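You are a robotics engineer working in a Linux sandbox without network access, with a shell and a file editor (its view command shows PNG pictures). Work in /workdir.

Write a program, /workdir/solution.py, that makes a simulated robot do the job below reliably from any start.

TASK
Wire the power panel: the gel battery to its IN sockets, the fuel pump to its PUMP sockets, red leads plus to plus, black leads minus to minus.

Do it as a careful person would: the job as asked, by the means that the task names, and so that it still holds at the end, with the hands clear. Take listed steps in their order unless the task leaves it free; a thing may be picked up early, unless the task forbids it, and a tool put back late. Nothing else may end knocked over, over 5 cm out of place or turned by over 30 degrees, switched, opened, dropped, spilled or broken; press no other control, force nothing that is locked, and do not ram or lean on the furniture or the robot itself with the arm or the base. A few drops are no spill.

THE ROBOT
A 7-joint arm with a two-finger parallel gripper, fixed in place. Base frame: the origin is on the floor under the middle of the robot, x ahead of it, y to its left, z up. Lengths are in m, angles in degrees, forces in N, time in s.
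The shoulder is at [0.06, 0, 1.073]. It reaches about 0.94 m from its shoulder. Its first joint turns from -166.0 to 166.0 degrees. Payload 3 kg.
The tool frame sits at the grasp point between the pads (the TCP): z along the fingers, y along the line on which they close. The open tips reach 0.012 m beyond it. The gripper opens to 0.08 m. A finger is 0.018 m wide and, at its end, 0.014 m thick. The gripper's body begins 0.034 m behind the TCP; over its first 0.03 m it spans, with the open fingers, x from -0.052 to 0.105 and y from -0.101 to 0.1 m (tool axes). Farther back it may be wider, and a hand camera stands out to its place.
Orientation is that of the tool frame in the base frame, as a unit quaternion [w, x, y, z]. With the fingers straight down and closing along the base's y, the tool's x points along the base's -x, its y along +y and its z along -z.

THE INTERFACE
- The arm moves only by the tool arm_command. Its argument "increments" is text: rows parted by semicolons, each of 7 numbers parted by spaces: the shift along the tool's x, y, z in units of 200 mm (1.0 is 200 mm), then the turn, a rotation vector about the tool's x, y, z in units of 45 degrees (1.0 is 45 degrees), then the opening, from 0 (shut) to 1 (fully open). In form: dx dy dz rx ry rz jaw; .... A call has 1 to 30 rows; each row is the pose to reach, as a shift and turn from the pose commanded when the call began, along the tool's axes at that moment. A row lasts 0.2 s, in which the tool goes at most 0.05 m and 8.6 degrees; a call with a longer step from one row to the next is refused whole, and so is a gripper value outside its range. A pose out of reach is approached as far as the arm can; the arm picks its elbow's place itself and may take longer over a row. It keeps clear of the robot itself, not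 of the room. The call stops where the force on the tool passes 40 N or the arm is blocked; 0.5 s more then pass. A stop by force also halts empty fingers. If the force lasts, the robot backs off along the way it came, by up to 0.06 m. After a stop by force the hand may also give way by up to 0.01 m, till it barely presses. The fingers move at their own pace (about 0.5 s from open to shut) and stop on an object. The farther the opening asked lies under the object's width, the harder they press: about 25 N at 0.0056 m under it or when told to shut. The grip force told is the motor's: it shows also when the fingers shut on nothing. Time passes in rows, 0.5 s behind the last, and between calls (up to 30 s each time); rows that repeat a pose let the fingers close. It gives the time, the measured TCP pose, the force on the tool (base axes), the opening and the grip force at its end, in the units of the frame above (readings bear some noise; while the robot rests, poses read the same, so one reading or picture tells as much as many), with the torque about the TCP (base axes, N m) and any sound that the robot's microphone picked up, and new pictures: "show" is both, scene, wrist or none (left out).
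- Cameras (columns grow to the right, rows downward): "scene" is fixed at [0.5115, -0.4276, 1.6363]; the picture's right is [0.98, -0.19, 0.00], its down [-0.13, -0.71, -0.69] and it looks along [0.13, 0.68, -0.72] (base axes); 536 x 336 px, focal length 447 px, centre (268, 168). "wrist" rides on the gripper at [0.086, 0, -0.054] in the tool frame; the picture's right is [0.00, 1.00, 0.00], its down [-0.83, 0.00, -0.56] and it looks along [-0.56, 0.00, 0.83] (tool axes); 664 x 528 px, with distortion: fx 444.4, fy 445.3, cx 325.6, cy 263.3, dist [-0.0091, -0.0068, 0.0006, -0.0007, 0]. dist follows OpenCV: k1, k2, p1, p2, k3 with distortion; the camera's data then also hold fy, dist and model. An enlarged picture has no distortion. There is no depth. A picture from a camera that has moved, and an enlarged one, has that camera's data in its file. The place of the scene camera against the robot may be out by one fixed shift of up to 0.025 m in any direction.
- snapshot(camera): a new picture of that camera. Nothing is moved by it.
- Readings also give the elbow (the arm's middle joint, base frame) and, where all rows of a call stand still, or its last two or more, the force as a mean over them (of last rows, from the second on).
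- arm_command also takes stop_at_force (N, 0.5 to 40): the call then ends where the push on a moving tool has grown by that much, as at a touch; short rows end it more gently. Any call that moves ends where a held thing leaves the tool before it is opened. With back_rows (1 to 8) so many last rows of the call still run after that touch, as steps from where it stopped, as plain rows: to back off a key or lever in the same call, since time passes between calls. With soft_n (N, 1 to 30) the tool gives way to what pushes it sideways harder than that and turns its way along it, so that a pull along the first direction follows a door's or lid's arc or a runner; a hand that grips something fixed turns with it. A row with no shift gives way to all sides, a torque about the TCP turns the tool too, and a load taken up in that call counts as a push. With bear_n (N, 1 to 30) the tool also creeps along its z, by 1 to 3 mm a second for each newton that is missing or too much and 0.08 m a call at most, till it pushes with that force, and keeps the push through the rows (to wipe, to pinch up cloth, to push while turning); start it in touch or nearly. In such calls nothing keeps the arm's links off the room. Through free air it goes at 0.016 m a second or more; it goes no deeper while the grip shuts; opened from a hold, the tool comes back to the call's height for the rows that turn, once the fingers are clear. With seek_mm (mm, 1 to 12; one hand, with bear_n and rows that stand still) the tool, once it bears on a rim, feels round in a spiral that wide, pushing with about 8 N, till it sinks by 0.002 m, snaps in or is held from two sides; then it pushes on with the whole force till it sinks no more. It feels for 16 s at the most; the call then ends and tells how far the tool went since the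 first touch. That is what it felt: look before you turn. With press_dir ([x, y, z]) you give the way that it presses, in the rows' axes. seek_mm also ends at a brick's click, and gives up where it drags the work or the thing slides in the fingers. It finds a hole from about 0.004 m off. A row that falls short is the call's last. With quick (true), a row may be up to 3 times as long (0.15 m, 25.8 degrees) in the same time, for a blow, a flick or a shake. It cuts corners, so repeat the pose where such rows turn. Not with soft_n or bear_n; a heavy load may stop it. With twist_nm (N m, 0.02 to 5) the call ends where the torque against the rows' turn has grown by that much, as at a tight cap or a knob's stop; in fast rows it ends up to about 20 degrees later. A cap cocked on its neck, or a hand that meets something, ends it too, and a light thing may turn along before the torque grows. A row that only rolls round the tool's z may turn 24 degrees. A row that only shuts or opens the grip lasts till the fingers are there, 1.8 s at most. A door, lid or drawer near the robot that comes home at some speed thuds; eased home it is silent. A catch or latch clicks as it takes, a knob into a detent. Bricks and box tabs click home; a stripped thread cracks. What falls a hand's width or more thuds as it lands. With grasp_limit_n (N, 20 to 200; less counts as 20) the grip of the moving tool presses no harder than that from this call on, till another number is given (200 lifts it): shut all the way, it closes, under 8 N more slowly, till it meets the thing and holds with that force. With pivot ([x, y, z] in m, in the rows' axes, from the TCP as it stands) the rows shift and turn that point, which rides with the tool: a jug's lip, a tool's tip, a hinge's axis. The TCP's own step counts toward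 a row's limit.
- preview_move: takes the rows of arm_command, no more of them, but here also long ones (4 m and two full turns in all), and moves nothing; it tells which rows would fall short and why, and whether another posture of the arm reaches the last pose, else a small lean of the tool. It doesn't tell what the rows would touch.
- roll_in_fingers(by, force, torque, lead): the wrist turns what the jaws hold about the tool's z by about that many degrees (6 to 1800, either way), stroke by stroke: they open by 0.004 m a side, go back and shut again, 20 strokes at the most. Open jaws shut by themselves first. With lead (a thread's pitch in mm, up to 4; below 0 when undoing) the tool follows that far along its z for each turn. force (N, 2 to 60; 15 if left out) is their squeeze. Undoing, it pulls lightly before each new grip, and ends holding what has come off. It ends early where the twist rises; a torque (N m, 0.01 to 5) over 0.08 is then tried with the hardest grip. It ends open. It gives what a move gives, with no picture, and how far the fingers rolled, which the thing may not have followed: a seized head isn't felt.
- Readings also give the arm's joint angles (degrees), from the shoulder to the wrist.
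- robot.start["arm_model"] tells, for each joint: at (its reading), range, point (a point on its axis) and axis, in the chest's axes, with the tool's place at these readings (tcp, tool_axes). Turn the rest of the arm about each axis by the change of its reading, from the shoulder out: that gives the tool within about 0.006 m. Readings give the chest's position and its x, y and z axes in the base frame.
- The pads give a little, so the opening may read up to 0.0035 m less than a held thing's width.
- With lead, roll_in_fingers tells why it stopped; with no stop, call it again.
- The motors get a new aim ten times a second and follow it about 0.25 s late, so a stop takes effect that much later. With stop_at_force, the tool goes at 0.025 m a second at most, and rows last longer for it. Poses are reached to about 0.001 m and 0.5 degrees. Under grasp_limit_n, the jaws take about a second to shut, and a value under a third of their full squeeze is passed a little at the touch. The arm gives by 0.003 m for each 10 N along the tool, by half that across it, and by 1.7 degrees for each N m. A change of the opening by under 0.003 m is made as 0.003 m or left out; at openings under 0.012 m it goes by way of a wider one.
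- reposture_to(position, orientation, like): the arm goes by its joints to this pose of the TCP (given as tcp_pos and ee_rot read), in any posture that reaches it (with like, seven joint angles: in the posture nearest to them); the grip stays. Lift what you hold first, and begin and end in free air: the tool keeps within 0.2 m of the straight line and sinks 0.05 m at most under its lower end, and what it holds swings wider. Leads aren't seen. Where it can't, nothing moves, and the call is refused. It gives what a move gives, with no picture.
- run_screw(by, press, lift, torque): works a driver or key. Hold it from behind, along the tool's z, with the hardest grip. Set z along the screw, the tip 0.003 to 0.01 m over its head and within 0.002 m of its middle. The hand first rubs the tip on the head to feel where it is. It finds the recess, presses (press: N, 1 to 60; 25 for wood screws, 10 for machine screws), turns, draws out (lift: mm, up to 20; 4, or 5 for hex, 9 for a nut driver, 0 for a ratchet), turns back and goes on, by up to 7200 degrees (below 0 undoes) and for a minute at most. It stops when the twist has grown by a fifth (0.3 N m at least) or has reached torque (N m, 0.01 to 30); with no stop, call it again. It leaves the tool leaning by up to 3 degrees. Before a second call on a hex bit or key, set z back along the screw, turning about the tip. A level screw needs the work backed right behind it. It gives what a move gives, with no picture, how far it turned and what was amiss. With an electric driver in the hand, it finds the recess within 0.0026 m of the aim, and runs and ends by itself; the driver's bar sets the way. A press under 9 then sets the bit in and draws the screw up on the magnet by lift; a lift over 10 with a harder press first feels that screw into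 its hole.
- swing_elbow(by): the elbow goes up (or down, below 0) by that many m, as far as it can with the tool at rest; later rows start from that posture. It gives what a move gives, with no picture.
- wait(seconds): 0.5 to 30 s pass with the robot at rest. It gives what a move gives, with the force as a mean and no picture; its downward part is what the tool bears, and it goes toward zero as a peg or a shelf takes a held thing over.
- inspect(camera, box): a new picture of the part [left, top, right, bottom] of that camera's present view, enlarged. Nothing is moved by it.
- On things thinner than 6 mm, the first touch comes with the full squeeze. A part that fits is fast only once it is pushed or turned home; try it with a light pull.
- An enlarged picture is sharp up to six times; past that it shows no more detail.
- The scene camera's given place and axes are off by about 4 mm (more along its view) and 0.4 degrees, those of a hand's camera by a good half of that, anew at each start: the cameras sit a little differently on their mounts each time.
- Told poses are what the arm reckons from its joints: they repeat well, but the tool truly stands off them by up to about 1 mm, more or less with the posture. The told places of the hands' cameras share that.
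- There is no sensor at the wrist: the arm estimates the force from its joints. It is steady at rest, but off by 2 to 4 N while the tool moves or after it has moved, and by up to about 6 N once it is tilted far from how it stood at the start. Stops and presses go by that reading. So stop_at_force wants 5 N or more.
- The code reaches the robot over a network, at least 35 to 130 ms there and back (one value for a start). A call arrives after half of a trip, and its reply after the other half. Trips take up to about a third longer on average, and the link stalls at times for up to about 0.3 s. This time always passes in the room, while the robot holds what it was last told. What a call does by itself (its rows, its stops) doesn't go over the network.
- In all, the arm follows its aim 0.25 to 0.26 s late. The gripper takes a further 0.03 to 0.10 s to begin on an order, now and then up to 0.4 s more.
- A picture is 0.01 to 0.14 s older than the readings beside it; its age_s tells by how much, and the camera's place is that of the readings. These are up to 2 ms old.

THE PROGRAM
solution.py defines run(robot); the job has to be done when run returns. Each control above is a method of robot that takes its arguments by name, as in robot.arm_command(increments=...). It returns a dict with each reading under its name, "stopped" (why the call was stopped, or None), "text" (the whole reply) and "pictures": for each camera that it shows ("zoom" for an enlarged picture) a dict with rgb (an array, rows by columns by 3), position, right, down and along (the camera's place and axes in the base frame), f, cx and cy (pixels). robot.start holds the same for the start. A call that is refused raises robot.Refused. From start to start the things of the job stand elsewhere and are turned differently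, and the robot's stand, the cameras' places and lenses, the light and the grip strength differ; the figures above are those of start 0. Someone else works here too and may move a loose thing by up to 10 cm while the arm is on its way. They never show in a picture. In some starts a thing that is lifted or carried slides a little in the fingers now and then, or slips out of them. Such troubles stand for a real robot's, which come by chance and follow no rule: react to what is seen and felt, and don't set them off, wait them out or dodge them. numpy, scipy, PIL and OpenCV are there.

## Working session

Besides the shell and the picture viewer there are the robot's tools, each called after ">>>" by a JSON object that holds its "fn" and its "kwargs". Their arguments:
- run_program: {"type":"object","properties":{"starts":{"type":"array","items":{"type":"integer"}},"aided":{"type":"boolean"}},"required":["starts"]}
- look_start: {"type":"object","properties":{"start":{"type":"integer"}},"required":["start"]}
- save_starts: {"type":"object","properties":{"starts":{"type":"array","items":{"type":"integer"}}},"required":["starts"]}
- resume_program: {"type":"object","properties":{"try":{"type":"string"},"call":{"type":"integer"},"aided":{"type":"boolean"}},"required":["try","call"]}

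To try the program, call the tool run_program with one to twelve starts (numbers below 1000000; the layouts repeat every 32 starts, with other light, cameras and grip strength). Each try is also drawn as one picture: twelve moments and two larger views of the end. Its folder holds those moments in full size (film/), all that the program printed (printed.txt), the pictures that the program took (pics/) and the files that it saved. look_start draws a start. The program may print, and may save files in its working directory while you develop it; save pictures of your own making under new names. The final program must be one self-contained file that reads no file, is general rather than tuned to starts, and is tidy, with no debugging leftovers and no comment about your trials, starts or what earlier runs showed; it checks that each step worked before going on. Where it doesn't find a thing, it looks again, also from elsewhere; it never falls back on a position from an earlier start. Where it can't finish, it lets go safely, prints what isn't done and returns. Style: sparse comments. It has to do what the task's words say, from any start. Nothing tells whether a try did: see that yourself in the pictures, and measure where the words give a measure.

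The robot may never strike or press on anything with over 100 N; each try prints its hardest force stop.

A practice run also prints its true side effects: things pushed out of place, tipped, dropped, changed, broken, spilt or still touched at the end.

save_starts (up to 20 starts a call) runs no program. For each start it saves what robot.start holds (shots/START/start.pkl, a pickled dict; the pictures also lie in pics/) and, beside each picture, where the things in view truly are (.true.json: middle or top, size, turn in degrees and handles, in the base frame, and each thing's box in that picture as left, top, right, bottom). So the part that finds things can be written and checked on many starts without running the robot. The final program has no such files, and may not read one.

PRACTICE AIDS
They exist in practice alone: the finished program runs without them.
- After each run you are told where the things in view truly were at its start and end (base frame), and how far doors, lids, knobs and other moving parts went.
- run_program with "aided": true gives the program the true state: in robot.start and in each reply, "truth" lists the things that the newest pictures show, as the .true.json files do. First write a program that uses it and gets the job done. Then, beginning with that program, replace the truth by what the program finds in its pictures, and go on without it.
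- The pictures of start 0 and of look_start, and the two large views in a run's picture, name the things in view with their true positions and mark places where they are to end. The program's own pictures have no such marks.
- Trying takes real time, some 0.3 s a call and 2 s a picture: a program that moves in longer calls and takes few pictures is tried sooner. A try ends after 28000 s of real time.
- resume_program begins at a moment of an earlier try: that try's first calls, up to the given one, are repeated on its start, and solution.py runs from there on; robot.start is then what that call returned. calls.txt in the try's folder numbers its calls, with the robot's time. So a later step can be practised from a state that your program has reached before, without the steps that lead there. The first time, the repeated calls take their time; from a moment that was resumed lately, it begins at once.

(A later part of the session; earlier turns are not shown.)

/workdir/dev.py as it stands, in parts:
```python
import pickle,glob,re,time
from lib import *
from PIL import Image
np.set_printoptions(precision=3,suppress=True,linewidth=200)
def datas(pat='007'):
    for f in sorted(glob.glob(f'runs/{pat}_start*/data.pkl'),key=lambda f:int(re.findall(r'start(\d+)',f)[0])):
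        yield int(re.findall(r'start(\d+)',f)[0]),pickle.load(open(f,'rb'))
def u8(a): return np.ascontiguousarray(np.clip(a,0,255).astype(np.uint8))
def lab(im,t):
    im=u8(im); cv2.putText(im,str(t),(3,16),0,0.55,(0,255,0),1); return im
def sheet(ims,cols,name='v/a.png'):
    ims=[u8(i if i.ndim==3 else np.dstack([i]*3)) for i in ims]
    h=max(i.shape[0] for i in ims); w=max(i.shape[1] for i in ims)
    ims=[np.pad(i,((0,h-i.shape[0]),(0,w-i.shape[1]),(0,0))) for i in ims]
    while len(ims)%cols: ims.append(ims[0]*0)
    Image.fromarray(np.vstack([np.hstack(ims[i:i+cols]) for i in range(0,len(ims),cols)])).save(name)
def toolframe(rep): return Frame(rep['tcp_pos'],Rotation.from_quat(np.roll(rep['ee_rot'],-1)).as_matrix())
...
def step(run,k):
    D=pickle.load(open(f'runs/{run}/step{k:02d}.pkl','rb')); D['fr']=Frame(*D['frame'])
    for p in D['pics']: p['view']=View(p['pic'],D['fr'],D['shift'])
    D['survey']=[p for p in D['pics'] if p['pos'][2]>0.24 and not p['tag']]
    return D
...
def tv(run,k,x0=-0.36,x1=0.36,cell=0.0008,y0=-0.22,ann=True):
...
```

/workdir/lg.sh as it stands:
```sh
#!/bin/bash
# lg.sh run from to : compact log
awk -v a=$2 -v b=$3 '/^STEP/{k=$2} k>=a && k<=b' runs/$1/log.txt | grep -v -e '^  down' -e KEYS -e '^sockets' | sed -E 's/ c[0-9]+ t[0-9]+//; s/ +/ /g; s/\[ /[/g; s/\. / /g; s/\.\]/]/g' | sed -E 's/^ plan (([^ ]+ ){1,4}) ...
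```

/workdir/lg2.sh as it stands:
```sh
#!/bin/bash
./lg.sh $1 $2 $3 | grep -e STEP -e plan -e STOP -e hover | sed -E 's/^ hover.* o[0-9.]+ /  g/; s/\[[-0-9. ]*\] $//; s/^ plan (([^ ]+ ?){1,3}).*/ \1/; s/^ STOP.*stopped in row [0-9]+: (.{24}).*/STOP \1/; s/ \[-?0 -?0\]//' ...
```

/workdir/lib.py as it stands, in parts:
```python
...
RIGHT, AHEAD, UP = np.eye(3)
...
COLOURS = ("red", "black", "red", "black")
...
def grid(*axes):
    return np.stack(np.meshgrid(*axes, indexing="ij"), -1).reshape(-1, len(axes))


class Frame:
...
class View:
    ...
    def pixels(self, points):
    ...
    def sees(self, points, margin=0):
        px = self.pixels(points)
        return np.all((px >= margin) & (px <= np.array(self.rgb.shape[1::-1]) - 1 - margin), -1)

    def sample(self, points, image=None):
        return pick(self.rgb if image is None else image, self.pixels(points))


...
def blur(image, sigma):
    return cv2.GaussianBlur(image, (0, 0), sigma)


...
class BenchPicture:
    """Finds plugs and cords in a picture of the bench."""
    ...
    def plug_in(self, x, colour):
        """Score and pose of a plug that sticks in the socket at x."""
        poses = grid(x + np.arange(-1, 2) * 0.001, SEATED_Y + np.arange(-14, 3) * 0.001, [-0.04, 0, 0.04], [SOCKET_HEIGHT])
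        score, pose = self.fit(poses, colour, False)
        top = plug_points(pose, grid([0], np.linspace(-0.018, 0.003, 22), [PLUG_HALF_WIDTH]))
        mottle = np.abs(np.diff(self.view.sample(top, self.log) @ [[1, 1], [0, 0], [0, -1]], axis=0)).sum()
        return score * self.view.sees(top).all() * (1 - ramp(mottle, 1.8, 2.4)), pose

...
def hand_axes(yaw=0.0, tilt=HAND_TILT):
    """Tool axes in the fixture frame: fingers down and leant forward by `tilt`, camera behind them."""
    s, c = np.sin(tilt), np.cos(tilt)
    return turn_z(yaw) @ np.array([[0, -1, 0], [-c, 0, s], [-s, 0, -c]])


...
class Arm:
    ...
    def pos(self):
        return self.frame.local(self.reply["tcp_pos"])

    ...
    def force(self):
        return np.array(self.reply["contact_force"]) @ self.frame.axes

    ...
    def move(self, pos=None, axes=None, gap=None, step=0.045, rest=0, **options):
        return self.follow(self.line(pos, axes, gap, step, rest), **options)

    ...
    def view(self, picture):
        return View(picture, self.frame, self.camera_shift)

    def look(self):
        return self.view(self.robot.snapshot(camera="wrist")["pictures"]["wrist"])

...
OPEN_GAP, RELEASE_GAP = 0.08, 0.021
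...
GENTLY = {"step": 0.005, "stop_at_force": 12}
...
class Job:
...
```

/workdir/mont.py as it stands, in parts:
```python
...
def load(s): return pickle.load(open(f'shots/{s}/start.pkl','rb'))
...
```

```bash
cd /workdir && ./lg2.sh 032_start6166 19 40; ./lg.sh 032_start6166 25 25 | cut -c1-200; for s in 6145 6154 6157; do echo $s; grep -e SWING -e SHORT runs/032_start$s/log.txt | cut -c1-170 | head -8; python3 -c "
import numpy as np
j=np.load('runs/032_start$s/joints.npy'); print([int(j[j[:,0]==k,3][np.abs(j[j[:,0]==k,3]).argmax()]) for k in np.unique(j[:,0])])"; done
```

```text
19 -324,-83,-2 -201,-89,-2 | in in | in in | 145,-118,155 303,-110,-115 T000001 2/3 b3R@30 r0L@-26 b3L@26 g0 0.51 STOP 569 [283.9 -109.4 66.4] [0.6 -2.5 -1 ] o0.0 stopped in row 0: INJECTED slip 
20 -325,-83,-2 -201,-89,-2 | in in | in in | 143,-118,157 298,-105,-113 T000001 3/2 b3R@30 b3L@26 b3L! g2 0.41 
21 -324,-83,-2 -201,-89,-3 | in in | in in | 144,-117,145 302,-110,-106 T000001 2/3 b3R@30 b3L@26 b3L! g6 0.41 
22 -325,-83,-2 -201,-89,-2 | in in | in in | 146,-116,132 300,-125,-69 T000001 3/2 b3R@30 b3L@26 b3L! g2 0.57 
23 -325,-83,-2 -201,-89,-2 | in in | in in | 156,-127,95 303,-60,-15 T000001 3/2 b3R! r0L@-26 b3L! g2 0.62 
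24 -325,-83,-2 -201,-89,-2 | in in | in in | 155,-127,98 in T000001 3/2 b3L! r0L@-26 r0R! g2 0.65 
25 -325,-83,-2 -201,-89,-2 | in in | in in | 151,-134,113 in T000001 3/2 b3L! r0L@-26 r0R! g10 0.65 STOP the force on the tool pa STOP the force on the tool pa STOP the force on the tool pa STOP the force on the tool pa 
26 -324,-83,-2 -201,-88,-2 | in in | in in | in in T000001 2/3 r0L@-26 r0R! r0L! g0 0.72 
27 -259,-62,-9 -199,-91,24 | in in | in in | 82,-55,-16 in T000002 b3L! r0R! r0L! g0 [-29.6 -16.6] 0.51 
28 -259,-62,-12 -199,-92,24 | in in | in in | in in T000001 2/3 r0R! r0L! cost g6 [1.7 -11.9] 0.77 
29 -253,-58,29 in | in in | in in | in in T100001 0/1 2/3 r0L! cost g0 0.76 
30 in in | in in | in in | in in T100001 0/1 2/3 

STEP 25 c748 -325,-83,-2 -201,-89,-2 (0.99) | in-5 in-5 (0.91) | in-5 in-5 (0.89) | 151,-134,113 in-6 (0.47) T000001 3/2
 plan b3L! r0L@-26 r0R! r0L! 
 hover [197.2 -128.7 99.9] F [-1 -2 1] o31.2 10 [0 0] 0.65 [2 1.6 2.4] 
 shut [166.3 -127.7 17.1] F [-1 -2 2] o10.8 
 held [128.3 -49.6 58.3] F [1 -2 -1] o10.8 [0 35.5 -7.8] -0.2 
 ready [130 -44.2 54.1] F [-2 -12 2] o10.8 
 press [128.8 -30.1 58.4] F [-0 -3 0] o10.8 heard: snap it sank and bears again, or 
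 STOP 764 [152.8 -70.9 147.6] [-4.9 1.8 -11.3] o79.0 stopped in row 4: the force on the tool passed its limit at 60 N (the readings are from after the stop); the c
 SWING [49.6, 30.2, -42.0, 100.6, 27.3, 59.9, -49.0] [22.2, 24.4, -10.0, 101.0, 9.8, 56.6, -38.5] None 2.0 [-1 1 -3]
 STOP 767 [125.8 -77.8 148.1] [8.6 4.8 -10.6] o79.9 stopped in row 3: the force on the tool passed its limit at 47 N (the readings are from after the stop); the c
 STOP 769 [107.2 -78.4 141.3] [14.1 5.4 -11.6] o80.2 stopped in row 3: the force on the tool passed its limit at 55 N (the readings are from after the stop); the c
 STOP 771 [156.4 -89.1 146.1] [-8.3 8.7 -17.6] o78.5 stopped in row 4: the force on the tool passed its limit at 55 N (the readings are from after the stop); the c
 STOP 773 [141.3 -97.2 147.5] [-3.7 11 -20.3] o79.9 stopped in row 2: the force on the tool passed its limit at 53 N (the readings are from after the stop); the c
 STOP 775 [116.9 -100 144.2] [11.3 10.2 -16.5] o80.2 stopped in row 3: the force on the tool passed its limit at 53 N (the readings are from after the stop); the c
 STOP 777 [21.1 -106.5 154.6] [-1.3 -2.1 -0.2] o79.9 stopped in row 4: the force on the tool passed its limit at 44 N (the readings are from after the stop); the c
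 HEARD 777 ['heard: pop, pop']
6145
  SWING [138.9, 22.0, -96.7, 115.3, 19.3, 88.8, -11.0] [67.5, -1.3, -17.2, 116.1, 1.4, 85.2, 5.4] None 3.700000000000003 [-0. -0.  0.]
  SWING [34.7, 27.7, -35.5, 83.0, 1.8, 88.4, -44.7] [10.6, 23.9, -4.4, 82.7, -10.5, 89.3, -36.9] None 1.8999999999999915 [ 0. -0.  0.]
  SWING [34.9, 28.1, -35.9, 82.6, 2.2, 88.5, -45.1] [11.7, 24.4, -5.7, 82.2, -10.1, 89.3, -37.4] None 1.8000000000000114 [ 0. -1. -0.]
  SWING [-12.5, -3.2, 61.6, 116.4, 3.9, 85.1, 2.7] [44.3, -1.4, 5.8, 116.2, 1.7, 85.1, 4.7] None 2.8000000000000114 [1. 0. 0.]
  SWING [-18.3, -4.2, 67.1, 116.4, 4.9, 85.2, 1.8] [39.5, -1.6, 10.5, 116.4, 1.8, 85.1, 4.5] None 2.900000000000091 [ 0. -0.  0.]
  SWING [61.4, 4.3, -36.2, 110.5, -4.1, 84.9, -19.0] [32.0, 3.4, -6.0, 110.5, -5.9, 85.1, -17.5] None 2.0 [-0. -0.  0.]
[-121, 16, 19, 18, 21, -18, -33, -26, -35, 30, 61, 22, 138, -30, -36, 16, 5]
6154
  SWING [-5.0, -2.8, 49.1, 116.5, 1.6, 85.3, -1.5] [26.5, -1.9, 18.1, 116.5, 0.5, 85.3, -0.4] None 2.1999999999999957 [ 0.  0. -0.]
  SWING [3.8, -2.7, 40.5, 116.9, 1.5, 85.0, -1.4] [41.0, -2.1, 3.8, 116.9, 0.2, 85.0, -0.2] None 2.0 [ 0. -0. -0.]
  SWING [-46.6, -28.6, 81.2, 115.8, 22.5, 90.0, -20.5] [39.0, -2.0, 5.8, 116.8, 0.2, 85.0, 0.1] None 3.3999999999999773 [ 1. -0.  0.]
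  SWING [28.6, 35.6, -35.7, 71.4, 4.6, 92.2, -49.6] [11.2, 31.7, -10.0, 71.1, -8.5, 92.6, -42.3] None 1.599999999999966 [ 0. -0.  0.]
  SWING [29.7, 36.0, -37.6, 71.6, 5.9, 92.1, -50.1] [7.1, 31.2, -4.2, 71.3, -10.9, 92.7, -40.7] None 1.8999999999999773 [0. 0. 0.]
  SWING [28.5, 35.6, -35.8, 71.4, 4.9, 92.2, -49.5] [11.5, 31.7, -10.4, 71.1, -8.2, 92.6, -42.3] None 1.6000000000000227 [ 0. -0.  0.]
  SWING [32.0, 37.0, -41.1, 71.7, 7.8, 92.0, -51.4] [7.2, 31.2, -4.2, 71.4, -11.2, 92.5, -40.8] None 2.0 [ 0. -0.  0.]
  SWING [29.2, 35.6, -36.5, 72.0, 5.0, 91.8, -49.8] [11.1, 31.1, -9.6, 72.2, -8.6, 91.8, -42.2] None 1.7000000000000455 [-0.  0. -0.]
[49, 11, -10, 33, 118, -10, 16, 14, -12, -14, -26, -35, 14, -16, -37, 14, -13, -31, -35, -25, -41, -10, -36, -2]
6157
  SWING [-24.0, 29.9, 41.7, 80.8, -28.8, 94.6, -26.0] [9.8, 24.2, -3.2, 81.8, -10.9, 90.0, -36.9] None 2.1999999999999886 [-0.  0.  1.]
  SWING [-18.7, -4.6, 67.6, 116.4, 5.0, 85.1, 1.7] [38.8, -1.8, 11.4, 116.6, 1.9, 84.7, 4.6] None 3.0 [-0.  0. -0.]
  SWING [-27.4, -5.6, 75.9, 115.9, 6.1, 85.6, 0.8] [30.5, -1.5, 19.7, 116.2, 2.1, 85.1, 4.4] None 3.1000000000000227 [-0. -0. -0.]
  SWING [62.2, 4.3, -36.7, 110.4, -4.2, 85.4, -18.9] [35.8, 3.5, -9.6, 110.4, -5.9, 85.5, -17.5] None 2.1000000000000227 [ 0. -0.  0.]
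  SWING [41.4, 30.8, -45.1, 82.4, 6.8, 89.2, -47.8] [10.8, 24.2, -4.4, 82.1, -10.7, 89.9, -36.8] None 2.1000000000000227 [-0. -0.  0.]
[62, 67, -15, -14, -18, 10, 34, 164, -24, -36, -26, -45, 3]
```

```bash
cd /workdir && cat > t21.py <<'E'
from dev import *
r='032_start6166'
sheet([tv(r,k,x0=-0.12,x1=0.38,cell=0.001,y0=-0.2) for k in (22,23,24,25,26,27,28,29,30)],3)
E
python3 t21.py
```

```text
(no output)
```

View /workdir/v/a.png

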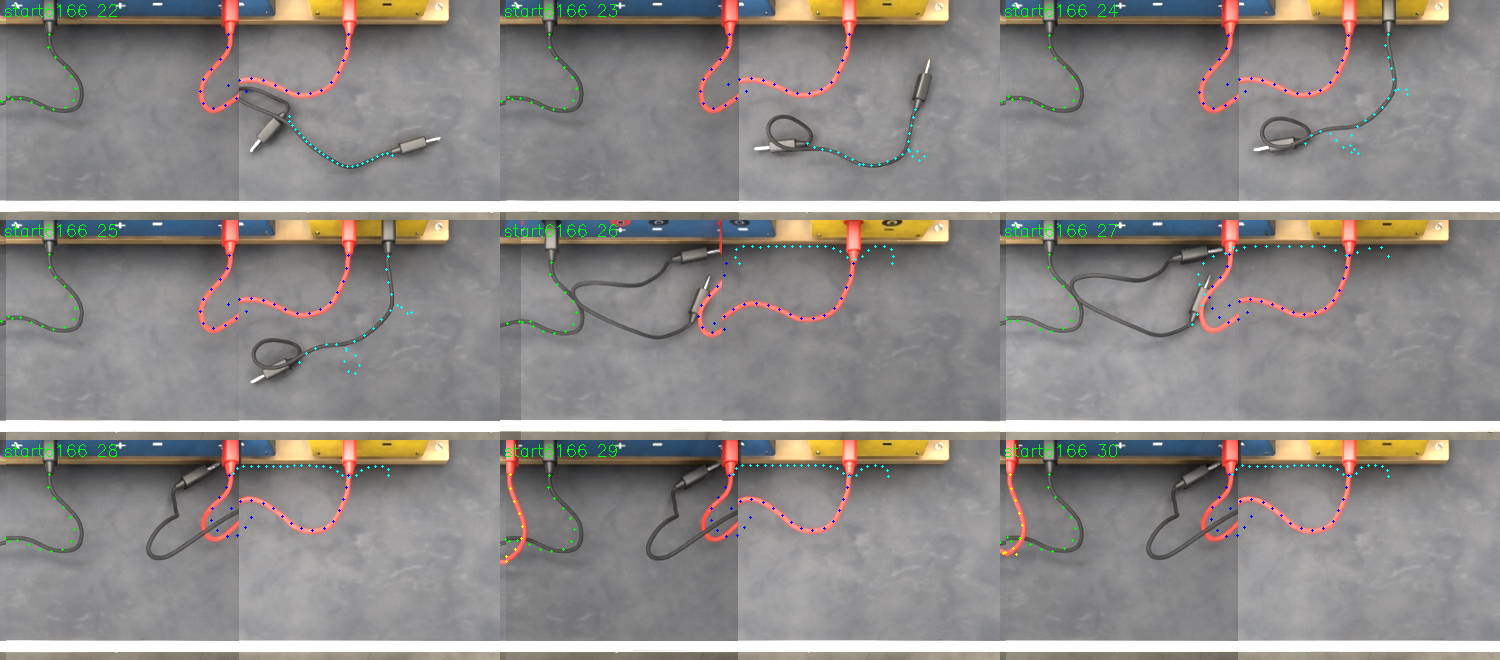

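```bash
cd /workdir && cat src/d_ring.py; cat > t21.py <<'E'
from dev import *
r='032_start6166'
D=step(r,26)
sheet([lab(cv2.resize(u8(p['pic']['rgb'])[::-1,::-1],(398,316)),f"c{p['call']} {p['tag']}") for p in D['pics']],4)
E
python3 t21.py; sed -n 756,766p runs/032_start6166/calls.txt
```

```text
def peak(scores):
    """Place of the highest score, to a fraction of a cell."""
    index = np.array(np.unravel_index(scores.argmax(), scores.shape))
    place = index.astype(float)
    for axis, step in enumerate(np.eye(scores.ndim, dtype=int)):
        if 0 < index[axis] < scores.shape[axis] - 1:
            before, middle, after = (scores[tuple(index + k * step)] for k in (-1, 0, 1))
            place[axis] += 0.5 * (before - after) / min(before - 2 * middle + after, -1e-9)
    return place


def find_ring(view, image, guess, reach, bands, cell):
    """Middle of the pattern of (inner radius, outer radius, value) bands near `guess` on the front face."""
    half = round(1.25 * bands[-1][1] / cell)
    span = half + round(reach / cell)
    radius = np.hypot(*np.ogrid[-half:half + 1, -half:half + 1]) * cell
    template = sum(value * ((radius >= inner) & (radius < outer)) for inner, outer, value in bands)
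    steps = np.arange(-span, span + 1) * cell
    patch = view.sample(guess + grid(steps, [0], steps).reshape(len(steps), len(steps), 3), image)
    scores = cv2.matchTemplate(patch, blur(template.astype(np.float32), 1.5), cv2.TM_CCOEFF_NORMED)
    dx, dz = (peak(scores) - (span - half)) * cell
    centre = guess + [dx, 0, dz]
    return centre if scores.max() > 0.68 and view.sees(centre, 25) else None


def fit_rings(views, offset):
    """Shift and turn of the row of red rings, looked for around an offset; None if too few of them show."""
    seen = []
    for view in views:
        red = redness(view.rgb)
        for ring in grid(list(PLUS_X.values()), [0], [SOCKET_HEIGHT]):
            centre = find_ring(view, red, ring + offset, 0.035, [(0.0045, 0.009, 1)], 0.0003) if view.sees(ring + offset) else None
            if centre is not None:
                seen.append((view, ring, view.pixels(centre)))
    if len({ring[0] for _, ring, _ in seen}) < 4:
        return None

    def errors(q):
        return np.concatenate([view.pixels(q[:3] + turn_z(q[3]) @ ring) - pixel for view, ring, pixel in seen])

    fit = least_squares(errors, np.r_[offset, 0], loss="soft_l1", x_scale=0.01)
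    matched = {ring[0] for (_, ring, _), miss in zip(seen, fit.fun.reshape(-1, 2)) if np.hypot(*miss) < 4}
    return fit.x if len(matched) >= 4 and abs(fit.x[2]) < 0.012 else None


def refine_fixture(frame, views):
    """The fixture frame from wrist pictures that are placed in a rough one, or None."""
    for offset in sorted(grid(np.arange(-2, 3) * 0.045, np.arange(-3, 4) * 0.03, [0]), key=np.linalg.norm):
        fit = fit_rings(views, offset)
        if fit is not None:
            closer = fit_rings(views, fit[:3])
            fit = fit if closer is None else closer
            return Frame(frame.world(fit[:3]), frame.axes @ turn_z(fit[3]))
    return None


def find_hole(view, guess):
    return find_ring(view, view.rgb.mean(-1), guess, 0.004, [(0, 0.0023, -0.8), (0.0025, 0.0032, 1)], 0.0001)


def camera_shift(views, gap):
    """Error of the hand camera's told place, from the edges between the white fingers and their pads.

    The views are given in the tool frame.
    """
    slope = sum(cv2.Sobel(blur(np.log(view.rgb.mean(-1) + 20), 1.0), cv2.CV_32F, 1, 0) for view in views)
    edge = np.r_[grid([0.009], [gap / 2 + 0.0094], np.linspace(-0.004, 0.007, 16)),
                 grid(np.linspace(-0.003, 0.007, 16), [gap / 2 + 0.008], [-0.0062])]
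    points, side = np.r_[edge, edge * [1, -1, 1]], np.repeat([1, -1], len(edge))
    view = views[0]

    def contrast(shifts, image):
        return (view.sample(points - (shifts @ view.axes)[..., None, :], image) * side).mean(-1)

    across, along = np.arange(-14, 15) * 0.0005, np.arange(-28, 29) * 0.0005
    shifts = grid(across, across, along)
    best = shifts[contrast(shifts, blur(slope, 1.5)).argmax()]
    for step in (0.0002, 0.00004):
        shifts = best + grid(*[np.arange(-6, 7) * step] * 3)
        best = shifts[contrast(shifts, slope).argmax()]
    return best

756 1278.4 s snapshot
757 1280.2 s arm_command
758 1280.3 s snapshot
759 1282.2 s arm_command
760 1282.3 s snapshot
761 1288.4 s arm_command
762 1288.5 s snapshot
763 1289.8 s arm_command
764 1292.2 s arm_command
765 1293.2 s arm_command
766 1293.3 s inspect
```

View /workdir/v/a.png

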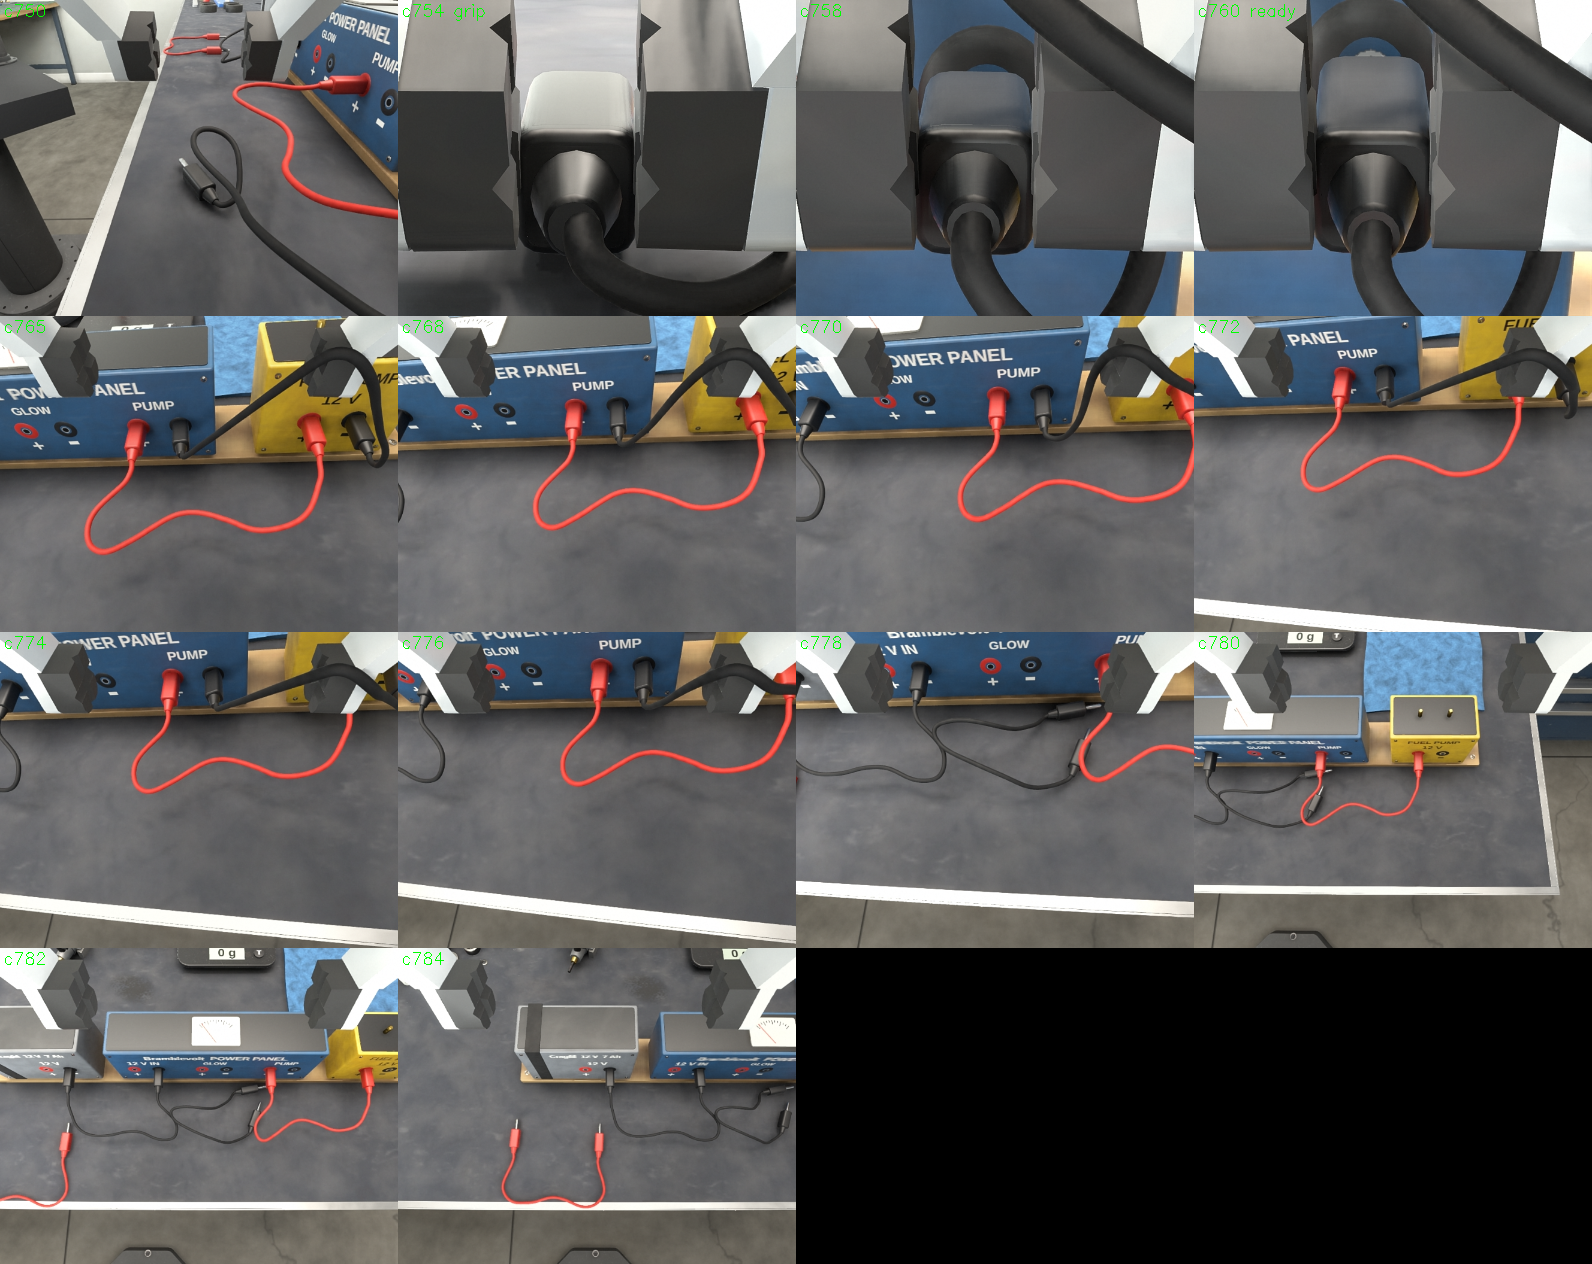

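```bash
cd /workdir && sed -n 772,777p runs/032_start6166/calls.txt; cat > t22.py <<'E'
from dev import *
import sys
from multiprocessing import Pool
def one(f):
    run=f.split('/')[1]; k=int(f[-6:-4]); D=step(run,k)
    if len(D['survey'])<3 or not D.get('leads'): return []
    B=[BenchPicture(p['view']) for p in D['survey'][:3]]; out=[]
    for p in range(8):
        x=D['sockets'][p,0]; b=min(B,key=lambda b:abs(b.view.eye[0]-x))
        out.append((run,k,p,bool(D['filled'][p]),b.plug_in(x,COLOURS[p//2])[0]))
    return out
fs=sorted(glob.glob('runs/02[0-378]_start*/step*.pkl')+glob.glob('runs/032_start*/step*.pkl'))
R=sum(Pool(8).map(one,fs),[]); pickle.dump(R,open('seat.pkl','wb'))
for c in (0,1):
    s=np.array([r[4] for r in R if r[3] and r[2]//2%2==c]); e=np.array([r[4] for r in R if not r[3] and r[2]//2%2==c])
    print(COLOURS[c],len(s),np.percentile(s,[0,0.2,1,5,50]),len(e),np.percentile(e,[50,95,99,99.8,100]))
print([(r[0],r[1],r[2],round(r[4],2)) for r in R if r[3] and r[4]<0.3])
E
nproc; time python3 t22.py
```

```text
772 1305.3 s inspect
773 1311.2 s arm_command
774 1312.0 s arm_command
775 1313.2 s arm_command
776 1315.5 s arm_command
777 1315.7 s snapshot
2
red 1657 [0.627 0.638 0.645 0.661 0.731] 2835 [0. 0. 0. 0. 0.]
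black 1928 [0.    0.    0.139 0.243 0.495] 2564 [0.    0.    0.032 0.164 0.296]
[('020_start1025', 13, 7, np.float64(0.27)), ('020_start1025', 17, 7, np.float64(0.28)), ('020_start1027', 4, 7, np.float64(0.3)), ('020_start1027', 7, 7, np.float64(0.28)), ('020_start1027', 8, 6, np.float64(0.24)), ('020_start1027', 9, 7, np.float64(0.26)), ('020_start1027', 11, 7, np.float64(0.26)), ('020_start1029', 5, 7, np.float64(0.28)), ('020_start1049', 9, 7, np.float64(0.1)), ('020_start1049', 10, 7, np.float64(0.29)), ('020_start1057', 16, 7, np.float64(0.27)), ('020_start1057', 19, 2, np.float64(0.05)), ('020_start1059', 10, 7, np.float64(0.19)), ('020_start1091', 6, 7, np.float64(0.27)), ('020_start1091', 7, 7, np.float64(0.29)), ('021_start2049', 10, 7, np.float64(0.22)), ('021_start2051', 6, 6, np.float64(0.22)), ('021_start2051', 6, 7, np.float64(0.17)), ('021_start2051', 7, 2, np.float64(0.21)), ('021_start2051', 7, 6, np.float64(0.18)), ('021_start2051', 8, 2, np.float64(0.21)), ('021_start2051', 8, 6, np.float64(0.29)), ('021_start2051', 8, 7, np.float64(0.14)), ('021_start2051', 9, 2, np.float64(0.17)), ('021_start2051', 10, 2, np.float64(0.21)), ('021_start2051', 10, 7, np.float64(0.24)), ('021_start2051', 11, 2, np.float64(0.18)), ('021_start2051', 11, 6, np.float64(0.28)), ('021_start2052', 9, 7, np.float64(0.19)), ('021_start2052', 11, 7, np.float64(0.21)), ('021_start2053', 8, 7, np.float64(0.25)), ('021_start2053', 9, 7, np.float64(0.19)), ('021_start2053', 10, 7, np.float64(0.21)), ('021_start2053', 12, 7, np.float64(0.22)), ('021_start2053', 13, 7, np.float64(0.22)), ('021_start2054', 9, 7, np.float64(0.2)), ('021_start2054', 10, 7, np.float64(0.09)), ('021_start2054', 11, 2, np.float64(0.28)), ('021_start2055', 5, 7, np.float64(0.29)), ('021_start2056', 8, 6, np.float64(0.29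)), ('021_start2056', 9, 7, np.float64(0.24)), ('021_start2056', 10, 3, np.float64(0.19)), ('021_start2056', 10, 7, np.float64(0.2)), ('021_start2057', 5, 7, np.float64(0.21)), ('021_start2057', 8, 7, np.float64(0.15)), ('021_start2058', 5, 7, np.float64(0.3)), ('021_start2058', 7, 7, np.float64(0.25)), ('021_start2058', 9, 7, np.float64(0.26)), ('021_start2058', 10, 7, np.float64(0.25)), ('021_start2059', 17, 7, np.float64(0.12)), ('021_start2059', 18, 7, np.float64(0.3)), ('021_start2059', 19, 7, np.float64(0.28)), ('021_start2059', 20, 7, np.float64(0.29)), ('022_start2060', 5, 7, np.float64(0.24)), ('022_start2060', 6, 7, np.float64(0.26)), ('022_start2060', 9, 6, np.float64(0.24)), ('022_start2060', 9, 7, np.float64(0.28)), ('022_start2061', 6, 7, np.float64(0.25)), ('022_start2061', 7, 7, np.float64(0.26)), ('022_start2061', 8, 6, np.float64(0.24)), ('022_start2061', 9, 7, np.float64(0.12)), ('022_start2061', 10, 6, np.float64(0.27)), ('022_start2061', 10, 7, np.float64(0.16)), ('022_start2062', 12, 6, np.float64(0.28)), ('022_start2063', 6, 7, np.float64(0.28)), ('022_start2063', 8, 7, np.float64(0.29)), ('022_start2065', 5, 7, np.float64(0.15)), ('022_start2065', 8, 7, np.float64(0.17)), ('022_start2065', 10, 7, np.float64(0.27)), ('022_start2066', 5, 7, np.float64(0.12)), ('022_start2066', 6, 7, np.float64(0.03)), ('022_start2066', 8, 7, np.float64(0.23)), ('022_start2066', 9, 7, np.float64(0.16)), ('022_start2066', 10, 7, np.float64(0.15)), ('022_start2066', 11, 7, np.float64(0.22)), ('022_start2067', 16, 7, np.float64(0.23)), ('022_start2067', 17, 7, np.float64(0.3)), ('022_start2069', 19, 7, np.float64(0.27)), ('022_start2070', 9, 7, np.float64(0.14)), ('022_start2071', 5, 7, np.float64(0.26)), ('022_start2071', 8, 7, np.float64(0.2)), ('022_start2071', 10, 7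, np.float64(0.29)), ('022_start2071', 11, 7, np.float64(0.18)), ('022_start2071', 12, 7, np.float64(0.01)), ('022_start2071', 15, 7, np.float64(0.15)), ('023_start2072', 2, 7, np.float64(0.21)), ('023_start2072', 7, 7, np.float64(0.24)), ('023_start2072', 11, 7, np.float64(0.19)), ('023_start2075', 19, 7, np.float64(0.19)), ('023_start2076', 21, 6, np.float64(0.2)), ('023_start2076', 23, 6, np.float64(0.28)), ('023_start2077', 3, 7, np.float64(0.28)), ('023_start2077', 4, 7, np.float64(0.3)), ('023_start2077', 9, 7, np.float64(0.25)), ('023_start2077', 14, 7, np.float64(0.24)), ('023_start2077', 15, 7, np.float64(0.15)), ('023_start2077', 17, 7, np.float64(0.26)), ('023_start2079', 10, 7, np.float64(0.27)), ('023_start2079', 20, 7, np.float64(0.16)), ('027_start4096', 5, 7, np.float64(0.23)), ('027_start4096', 10, 7, np.float64(0.22)), ('027_start4096', 11, 7, np.float64(0.15)), ('027_start4096', 13, 7, np.float64(0.28)), ('027_start4096', 17, 7, np.float64(0.26)), ('027_start4098', 11, 7, np.float64(0.16)), ('027_start4098', 14, 7, np.float64(0.0)), ('027_start4098', 15, 7, np.float64(0.28)), ('027_start4098', 17, 2, np.float64(0.28)), ('027_start4098', 17, 7, np.float64(0.23)), ('027_start4098', 18, 7, np.float64(0.26)), ('027_start4098', 19, 7, np.float64(0.29)), ('027_start4102', 9, 6, np.float64(0.28)), ('027_start4102', 9, 7, np.float64(0.22)), ('027_start4102', 10, 7, np.float64(0.18)), ('027_start4103', 12, 7, np.float64(0.27)), ('027_start4103', 14, 7, np.float64(0.28)), ('027_start4103', 15, 7, np.float64(0.28)), ('027_start4104', 18, 7, np.float64(0.27)), ('027_start4104', 19, 7, np.float64(0.2)), ('027_start4104', 20, 7, np.float64(0.16)), ('027_start4106', 10, 7, np.float64(0.21)), ('027_start4108', 2, 7, np.float64(0.29)), ('027_start4108', 15, 7, np.float64(0.3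)), ('027_start4111', 11, 7, np.float64(0.29)), ('027_start4111', 14, 7, np.float64(0.21)), ('027_start4111', 17, 7, np.float64(0.2)), ('027_start4111', 19, 7, np.float64(0.27)), ('028_start4103', 8, 7, np.float64(0.29)), ('028_start4103', 15, 7, np.float64(0.25)), ('028_start4112', 2, 7, np.float64(0.3)), ('028_start4112', 3, 7, np.float64(0.28)), ('028_start4112', 6, 7, np.float64(0.25)), ('028_start4112', 11, 7, np.float64(0.28)), ('028_start4112', 12, 7, np.float64(0.25)), ('028_start4112', 13, 7, np.float64(0.26)), ('028_start4112', 14, 7, np.float64(0.29)), ('028_start4112', 15, 7, np.float64(0.22)), ('028_start4112', 17, 7, np.float64(0.27)), ('028_start4114', 11, 7, np.float64(0.19)), ('028_start4114', 12, 6, np.float64(0.27)), ('028_start4114', 14, 6, np.float64(0.29)), ('028_start4114', 17, 6, np.float64(0.19)), ('028_start4116', 11, 7, np.float64(0.26)), ('028_start4116', 19, 7, np.float64(0.3)), ('028_start4118', 3, 7, np.float64(0.18)), ('028_start4118', 10, 7, np.float64(0.25)), ('028_start4118', 11, 7, np.float64(0.21)), ('028_start4118', 12, 7, np.float64(0.2)), ('028_start4118', 15, 7, np.float64(0.28)), ('028_start4119', 11, 7, np.float64(0.25)), ('028_start4122', 12, 6, np.float64(0.29)), ('028_start4125', 18, 7, np.float64(0.29)), ('028_start4125', 19, 7, np.float64(0.26)), ('032_start6145', 8, 7, np.float64(0.28)), ('032_start6145', 11, 7, np.float64(0.19)), ('032_start6148', 6, 7, np.float64(0.23)), ('032_start6148', 7, 7, np.float64(0.29)), ('032_start6148', 8, 3, np.float64(0.28)), ('032_start6148', 10, 6, np.float64(0.28)), ('032_start6148', 12, 7, np.float64(0.24)), ('032_start6151', 9, 7, np.float64(0.0)), ('032_start6151', 10, 7, np.float64(0.08)), ('032_start6151', 11, 7, np.float64(0.04)), ('032_start6151', 12, 7, np.float64(0.15)), ('032_start6154',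 17, 7, np.float64(0.27)), ('032_start6154', 18, 7, np.float64(0.27)), ('032_start6154', 20, 7, np.float64(0.18)), ('032_start6154', 21, 7, np.float64(0.23)), ('032_start6154', 22, 7, np.float64(0.17)), ('032_start6157', 5, 7, np.float64(0.22)), ('032_start6157', 11, 7, np.float64(0.29)), ('032_start6160', 2, 6, np.float64(0.25)), ('032_start6160', 5, 6, np.float64(0.29)), ('032_start6160', 15, 2, np.float64(0.2)), ('032_start6160', 15, 6, np.float64(0.2)), ('032_start6160', 15, 7, np.float64(0.28)), ('032_start6160', 16, 6, np.float64(0.27)), ('032_start6160', 17, 7, np.float64(0.18)), ('032_start6163', 10, 7, np.float64(0.23)), ('032_start6163', 11, 7, np.float64(0.25)), ('032_start6163', 15, 7, np.float64(0.19)), ('032_start6163', 16, 7, np.float64(0.28)), ('032_start6166', 7, 7, np.float64(0.29)), ('032_start6166', 8, 7, np.float64(0.27)), ('032_start6166', 10, 7, np.float64(0.28)), ('032_start6166', 25, 7, np.float64(0.26)), ('032_start6166', 26, 6, np.float64(0.0)), ('032_start6166', 26, 7, np.float64(0.0)), ('032_start6166', 27, 6, np.float64(0.0)), ('032_start6166', 27, 7, np.float64(0.0)), ('032_start6166', 28, 7, np.float64(0.0)), ('032_start6166', 29, 7, np.float64(0.0)), ('032_start6166', 30, 7, np.float64(0.0))]
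real	1m33.305s
user	2m52.278s
sys	0m10.679s
```

```bash
cd /workdir && cat > t23.py <<'E'
from dev import *
from multiprocessing import Pool
def score(view,guess):
    image=view.rgb.mean(-1); reach=0.004; bands=[(0, 0.0023, -0.8), (0.0025, 0.0032, 1)]; cell=0.0001
    half = round(1.25 * bands[-1][1] / cell); span = half + round(reach / cell)
    radius = np.hypot(*np.ogrid[-half:half + 1, -half:half + 1]) * cell
    template = sum(value * ((radius >= inner) & (radius < outer)) for inner, outer, value in bands)
    steps = np.arange(-span, span + 1) * cell
    patch = view.sample(guess + grid(steps, [0], steps).reshape(len(steps), len(steps), 3), image)
    return cv2.matchTemplate(patch, blur(template.astype(np.float32), 1.5), cv2.TM_CCOEFF_NORMED).max()
def one(run):
    out=[]; prev=None
    for k in range(len(glob.glob(f'runs/{run}/step*.pkl'))):
        D=step(run,k)
        if prev is not None:
          for q in D['pics']:
            if abs(q['pos'][2]-0.1)<0.003 and q['pic']['f']<600 and q['axes'][0,1]<-0.95:
                for p in range(8):
                    s=D['sockets'][p]; t=(s-q['pos'])@q['axes']; px=q['view'].pixels(s)
                    if abs(s[0]-q['pos'][0])<0.09 and (px[1]<370 or abs(px[0]-325)<20) and q['view'].sees(s,25): out.append((run,k,p,prev[p],score(q['view'],s),q['pos'][1],*px))
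        prev=D['filled']
    return out
runs=[f.split('/')[1] for f in sorted(glob.glob('runs/02[0-27]_start*'))]
R=sum(Pool(2).map(one,runs),[])
for c in (0,1):
    s=np.array([r[4] for r in R if r[3] and r[2]//2%2==c]); e=np.array([r[4] for r in R if not r[3] and r[2]//2%2==c])
    print(COLOURS[c],'filled',len(s),np.percentile(s,[50,95,99,100]),'empty',len(e),np.percentile(e,[0,1,5,10,25,50]))
pickle.dump(R,open('hole.pkl','wb'))
E
time python3 t23.py
```

```text
red filled 12 [0.172 0.304 0.316 0.32 ] empty 51 [0.732 0.741 0.756 0.761 0.802 0.903]
black filled 13 [0.25  0.31  0.328 0.333] empty 56 [0.739 0.74  0.765 0.769 0.786 0.873]
real	0m3.101s
user	0m2.538s
sys	0m2.123s
```

```bash
cd /workdir && python3 - <<'E'
from dev import *
D=step('032_start6166',26); print(repr(D['frame'][0].tolist()),repr(D['frame'][1].tolist()))
open('x.py','w').write(f'''

import pickle
def run(robot):
    st=dict(robot.start); st['pictures']=robot.snapshot(camera='wrist')['pictures']; robot.start=st
    job=Job(robot); arm=job.arm; arm.frame=Frame(np.array({D['frame'][0].tolist()}),np.array({D['frame'][1].tolist()})); ims=[]
    def say(t): print(t,(arm.pos*1000).round(),arm.force.round(),str(arm.reply['stopped'])[:70],arm.reply.get('heard')); ims.append((t,arm.look().rgb))
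    axes=hand_axes(0,np.radians(-20))
    for k in range(2):
        ok=arm.move([0.235,-0.11,0.26],axes,OPEN_GAP,rest=1); say('up')
        if ok: break
        low=[arm.pos[0],-0.1,0.1]
        for lean in (0,0.7,-0.7):
            arm.move(low,Rotation.from_rotvec(lean*AHEAD).as_matrix()@hand_axes(0,0),rest=2); say(f'lean {{lean}}')
    pickle.dump(ims,open('ims.pkl','wb'))
''')
E
cat lib.py x.py > solution.py
```

```text
[0.6312596613909415, 0.31650799681020125, 0.8209540940713587] [[0.7079680299604127, 0.7062444821405489, 0.0], [-0.7062444821405489, 0.7079680299604127, 0.0], [0.0, 0.0, 1.0]]
```

>>> {"fn": "resume_program", "kwargs": {"try": "032_start6166", "call": 775}}

```text
start 6166: the program ran to its end; ended at 1316 s after 3 calls; force stops 0; side effects: none; picture: runs/033_start6166/film.png
truly, at the start (base frame, m): red lead middle [0.328, 0.389, 0.822]; red plug middle [0.343, 0.486, 0.826], turned -48.0 degrees; red plug middle [0.427, 0.395, 0.826], turned -48.0 degrees; black lead middle [0.484, 0.232, 0.822]; black plug middle [0.476, 0.33, 0.826], turned -34.0 degrees; black plug middle [0.578, 0.261, 0.826], turned -34.0 degrees; red lead middle [0.607, 0.119, 0.822]; red plug middle [0.616, 0.217, 0.826], turned -44.0 degrees; red plug middle [0.705, 0.131, 0.826], turned -44.0 degrees; black lead middle [0.745, -0.017, 0.822]; black plug middle [0.751, 0.081, 0.826], turned -42.0 degrees; black plug middle [0.843, -0.002, 0.826], turned -42.0 degrees
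truly, at the end (base frame, m): red lead middle [0.681, 0.165, 0.858]; red plug middle [0.695, 0.246, 0.868], turned -45.0 degrees; red plug middle [0.79, 0.15, 0.868], turned -45.0 degrees; black lead middle [0.73, 0.136, 0.879]; black plug middle [0.719, 0.221, 0.868], turned -40.0 degrees; black plug middle [0.814, 0.126, 0.868], turned -45.0 degrees; shop rag middle [0.94, 0.28, 0.823], its own corners [[0.796, 0.276, 0.823], [0.939, 0.139, 0.823], [1.077, 0.283, 0.824], [0.934, 0.419, 0.823]], 100% lying open
truly, parts that move: bench scale tare button slides from 0 (shut) to 2 (open) mm: -0 at the start, -0 to -0 on the way, -0 at the end
up [ 236. -110.  262.] [ 1. -3.  0.] None None
```

```bash
cd /workdir && sed -i 's/        ok=arm.move(\[0.235/        ok=k and arm.move([0.235/; s/for k in range(2)/for k in range(3)/' x.py && cat lib.py x.py > solution.py
```

```text
(no output)
```

>>> {"fn": "resume_program", "kwargs": {"try": "032_start6166", "call": 776}}

```text
start 6166: the program ran to its end; ended at 1344 s after 24 calls; force stops 3, the hardest at 60 N; side effects: pp black lead2 is still touched; picture: runs/034_start6166/film.png
truly, at the start (base frame, m): red lead middle [0.328, 0.389, 0.822]; red plug middle [0.343, 0.486, 0.826], turned -48.0 degrees; red plug middle [0.427, 0.395, 0.826], turned -48.0 degrees; black lead middle [0.484, 0.232, 0.822]; black plug middle [0.476, 0.33, 0.826], turned -34.0 degrees; black plug middle [0.578, 0.261, 0.826], turned -34.0 degrees; red lead middle [0.607, 0.119, 0.822]; red plug middle [0.616, 0.217, 0.826], turned -44.0 degrees; red plug middle [0.705, 0.131, 0.826], turned -44.0 degrees; black lead middle [0.745, -0.017, 0.822]; black plug middle [0.751, 0.081, 0.826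], turned -42.0 degrees; black plug middle [0.843, -0.002, 0.826], turned -42.0 degrees
truly, at the end (base frame, m): red lead middle [0.328, 0.389, 0.822]; black plug middle [0.496, 0.444, 0.868], turned -44.0 degrees; red lead middle [0.681, 0.165, 0.858]; red plug middle [0.79, 0.15, 0.868], turned -45.0 degrees; black lead middle [0.722, 0.119, 0.907]; black plug middle [0.813, 0.125, 0.869], turned -48.0 degrees; shop rag middle [0.94, 0.28, 0.823], its own corners [[0.796, 0.276, 0.823], [0.939, 0.139, 0.823], [1.077, 0.283, 0.824], [0.934, 0.419, 0.823]], 100% lying open; bench scale tare button middle [0.858, 0.406, 0.839], slid to -0.0 (shut 0.0, open 0.002); bench scale middle [0.88, 0.506, 0.829], turned -45.0 degrees
truly, parts that move: bench scale tare button slides from 0 (shut) to 2 (open) mm: -0 at the start, -0 to -0 on the way, -0 at the end
up [153. -71. 148.] [ -5.   2. -11.] stopped in row 4: the force on the tool passed its limit at 60 N (the  None
lean 0 [ 156. -100.  103.] [-1.  0. -2.] None None
lean 0.7 [ 153. -100.  100.] [-1. -1.  2.] None None
lean -0.7 [154. -99.  97.] [ 6.  6. -7.] None None
up [164. -92. 124.] [  0.   7. -10.] stopped in row 3: the force on the tool passed its limit at 57 N (the  None
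lean 0 [ 167. -102.  103.] [ 0. -2. -0.] None None
lean 0.7 [ 164. -100.  100.] [ 0. -4.  0.] None None
lean -0.7 [164. -98.  98.] [ 3.  2. -3.] None None
up [173. -90. 126.] [-2.  3. -8.] stopped in row 3: the force on the tool passed its limit at 54 N (the  None
lean 0 [ 176. -101.  102.] [-0. -2. -1.] None None
lean 0.7 [173. -99. 100.] [ 2. -2. -1.] None None
lean -0.7 [173. -99.  98.] [ 2.  3. -5.] None None
```

```bash
cd /workdir && python3 -c "
from dev import *
I=pickle.load(open('runs/034_start6166/ims.pkl','rb'))
sheet([lab(cv2.resize(u8(i)[::-1,::-1],(332,264)),t) for t,i in I],5)"
```

```text
(no output)
```

View /workdir/v/a.png

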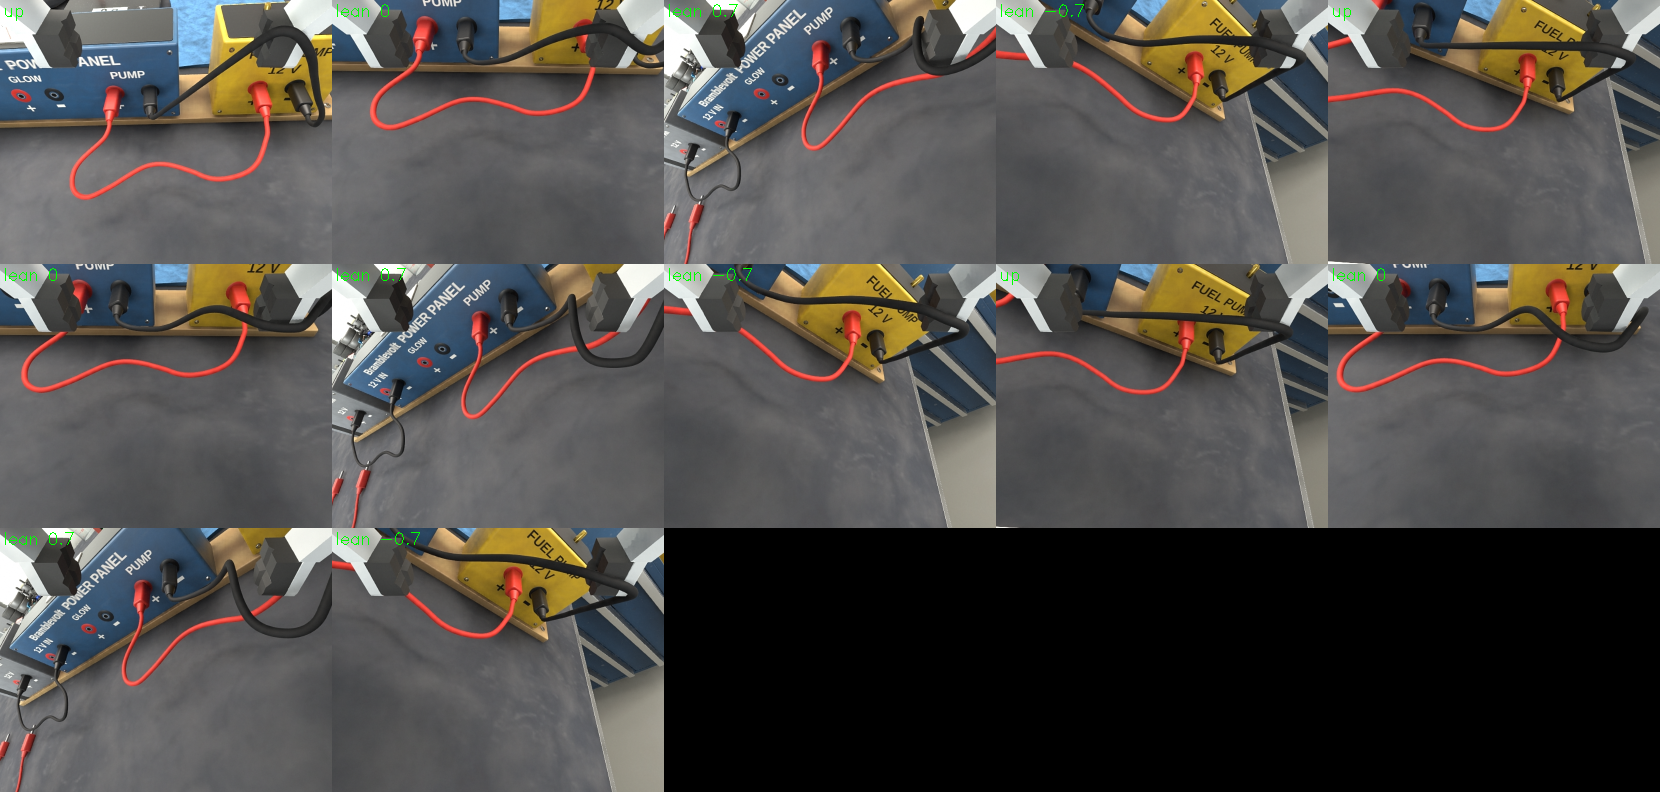

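```bash
cd /workdir && python3 - <<'E'
s=open('x.py').read()
s=s[:s.index("    for k in range(3)")]+'''    low=[arm.pos[0],-0.09,0.1]
    for lean in (-0.7,0.7,-0.7):
        A=Rotation.from_rotvec(lean*AHEAD).as_matrix()@hand_axes(0,0)
        arm.move(low,A,**GENTLY); say(f'lean {lean}')
        ok=arm.move(low-0.2*A[:,2],**GENTLY); say('back')
        if ok: break
    arm.move([0.235,-0.11,0.26],axes,OPEN_GAP,rest=1); say('up')
    pickle.dump(ims,open('ims.pkl','wb'))
'''
open('x.py','w').write(s)
E
cat lib.py x.py > solution.py
```

```text
(no output)
```

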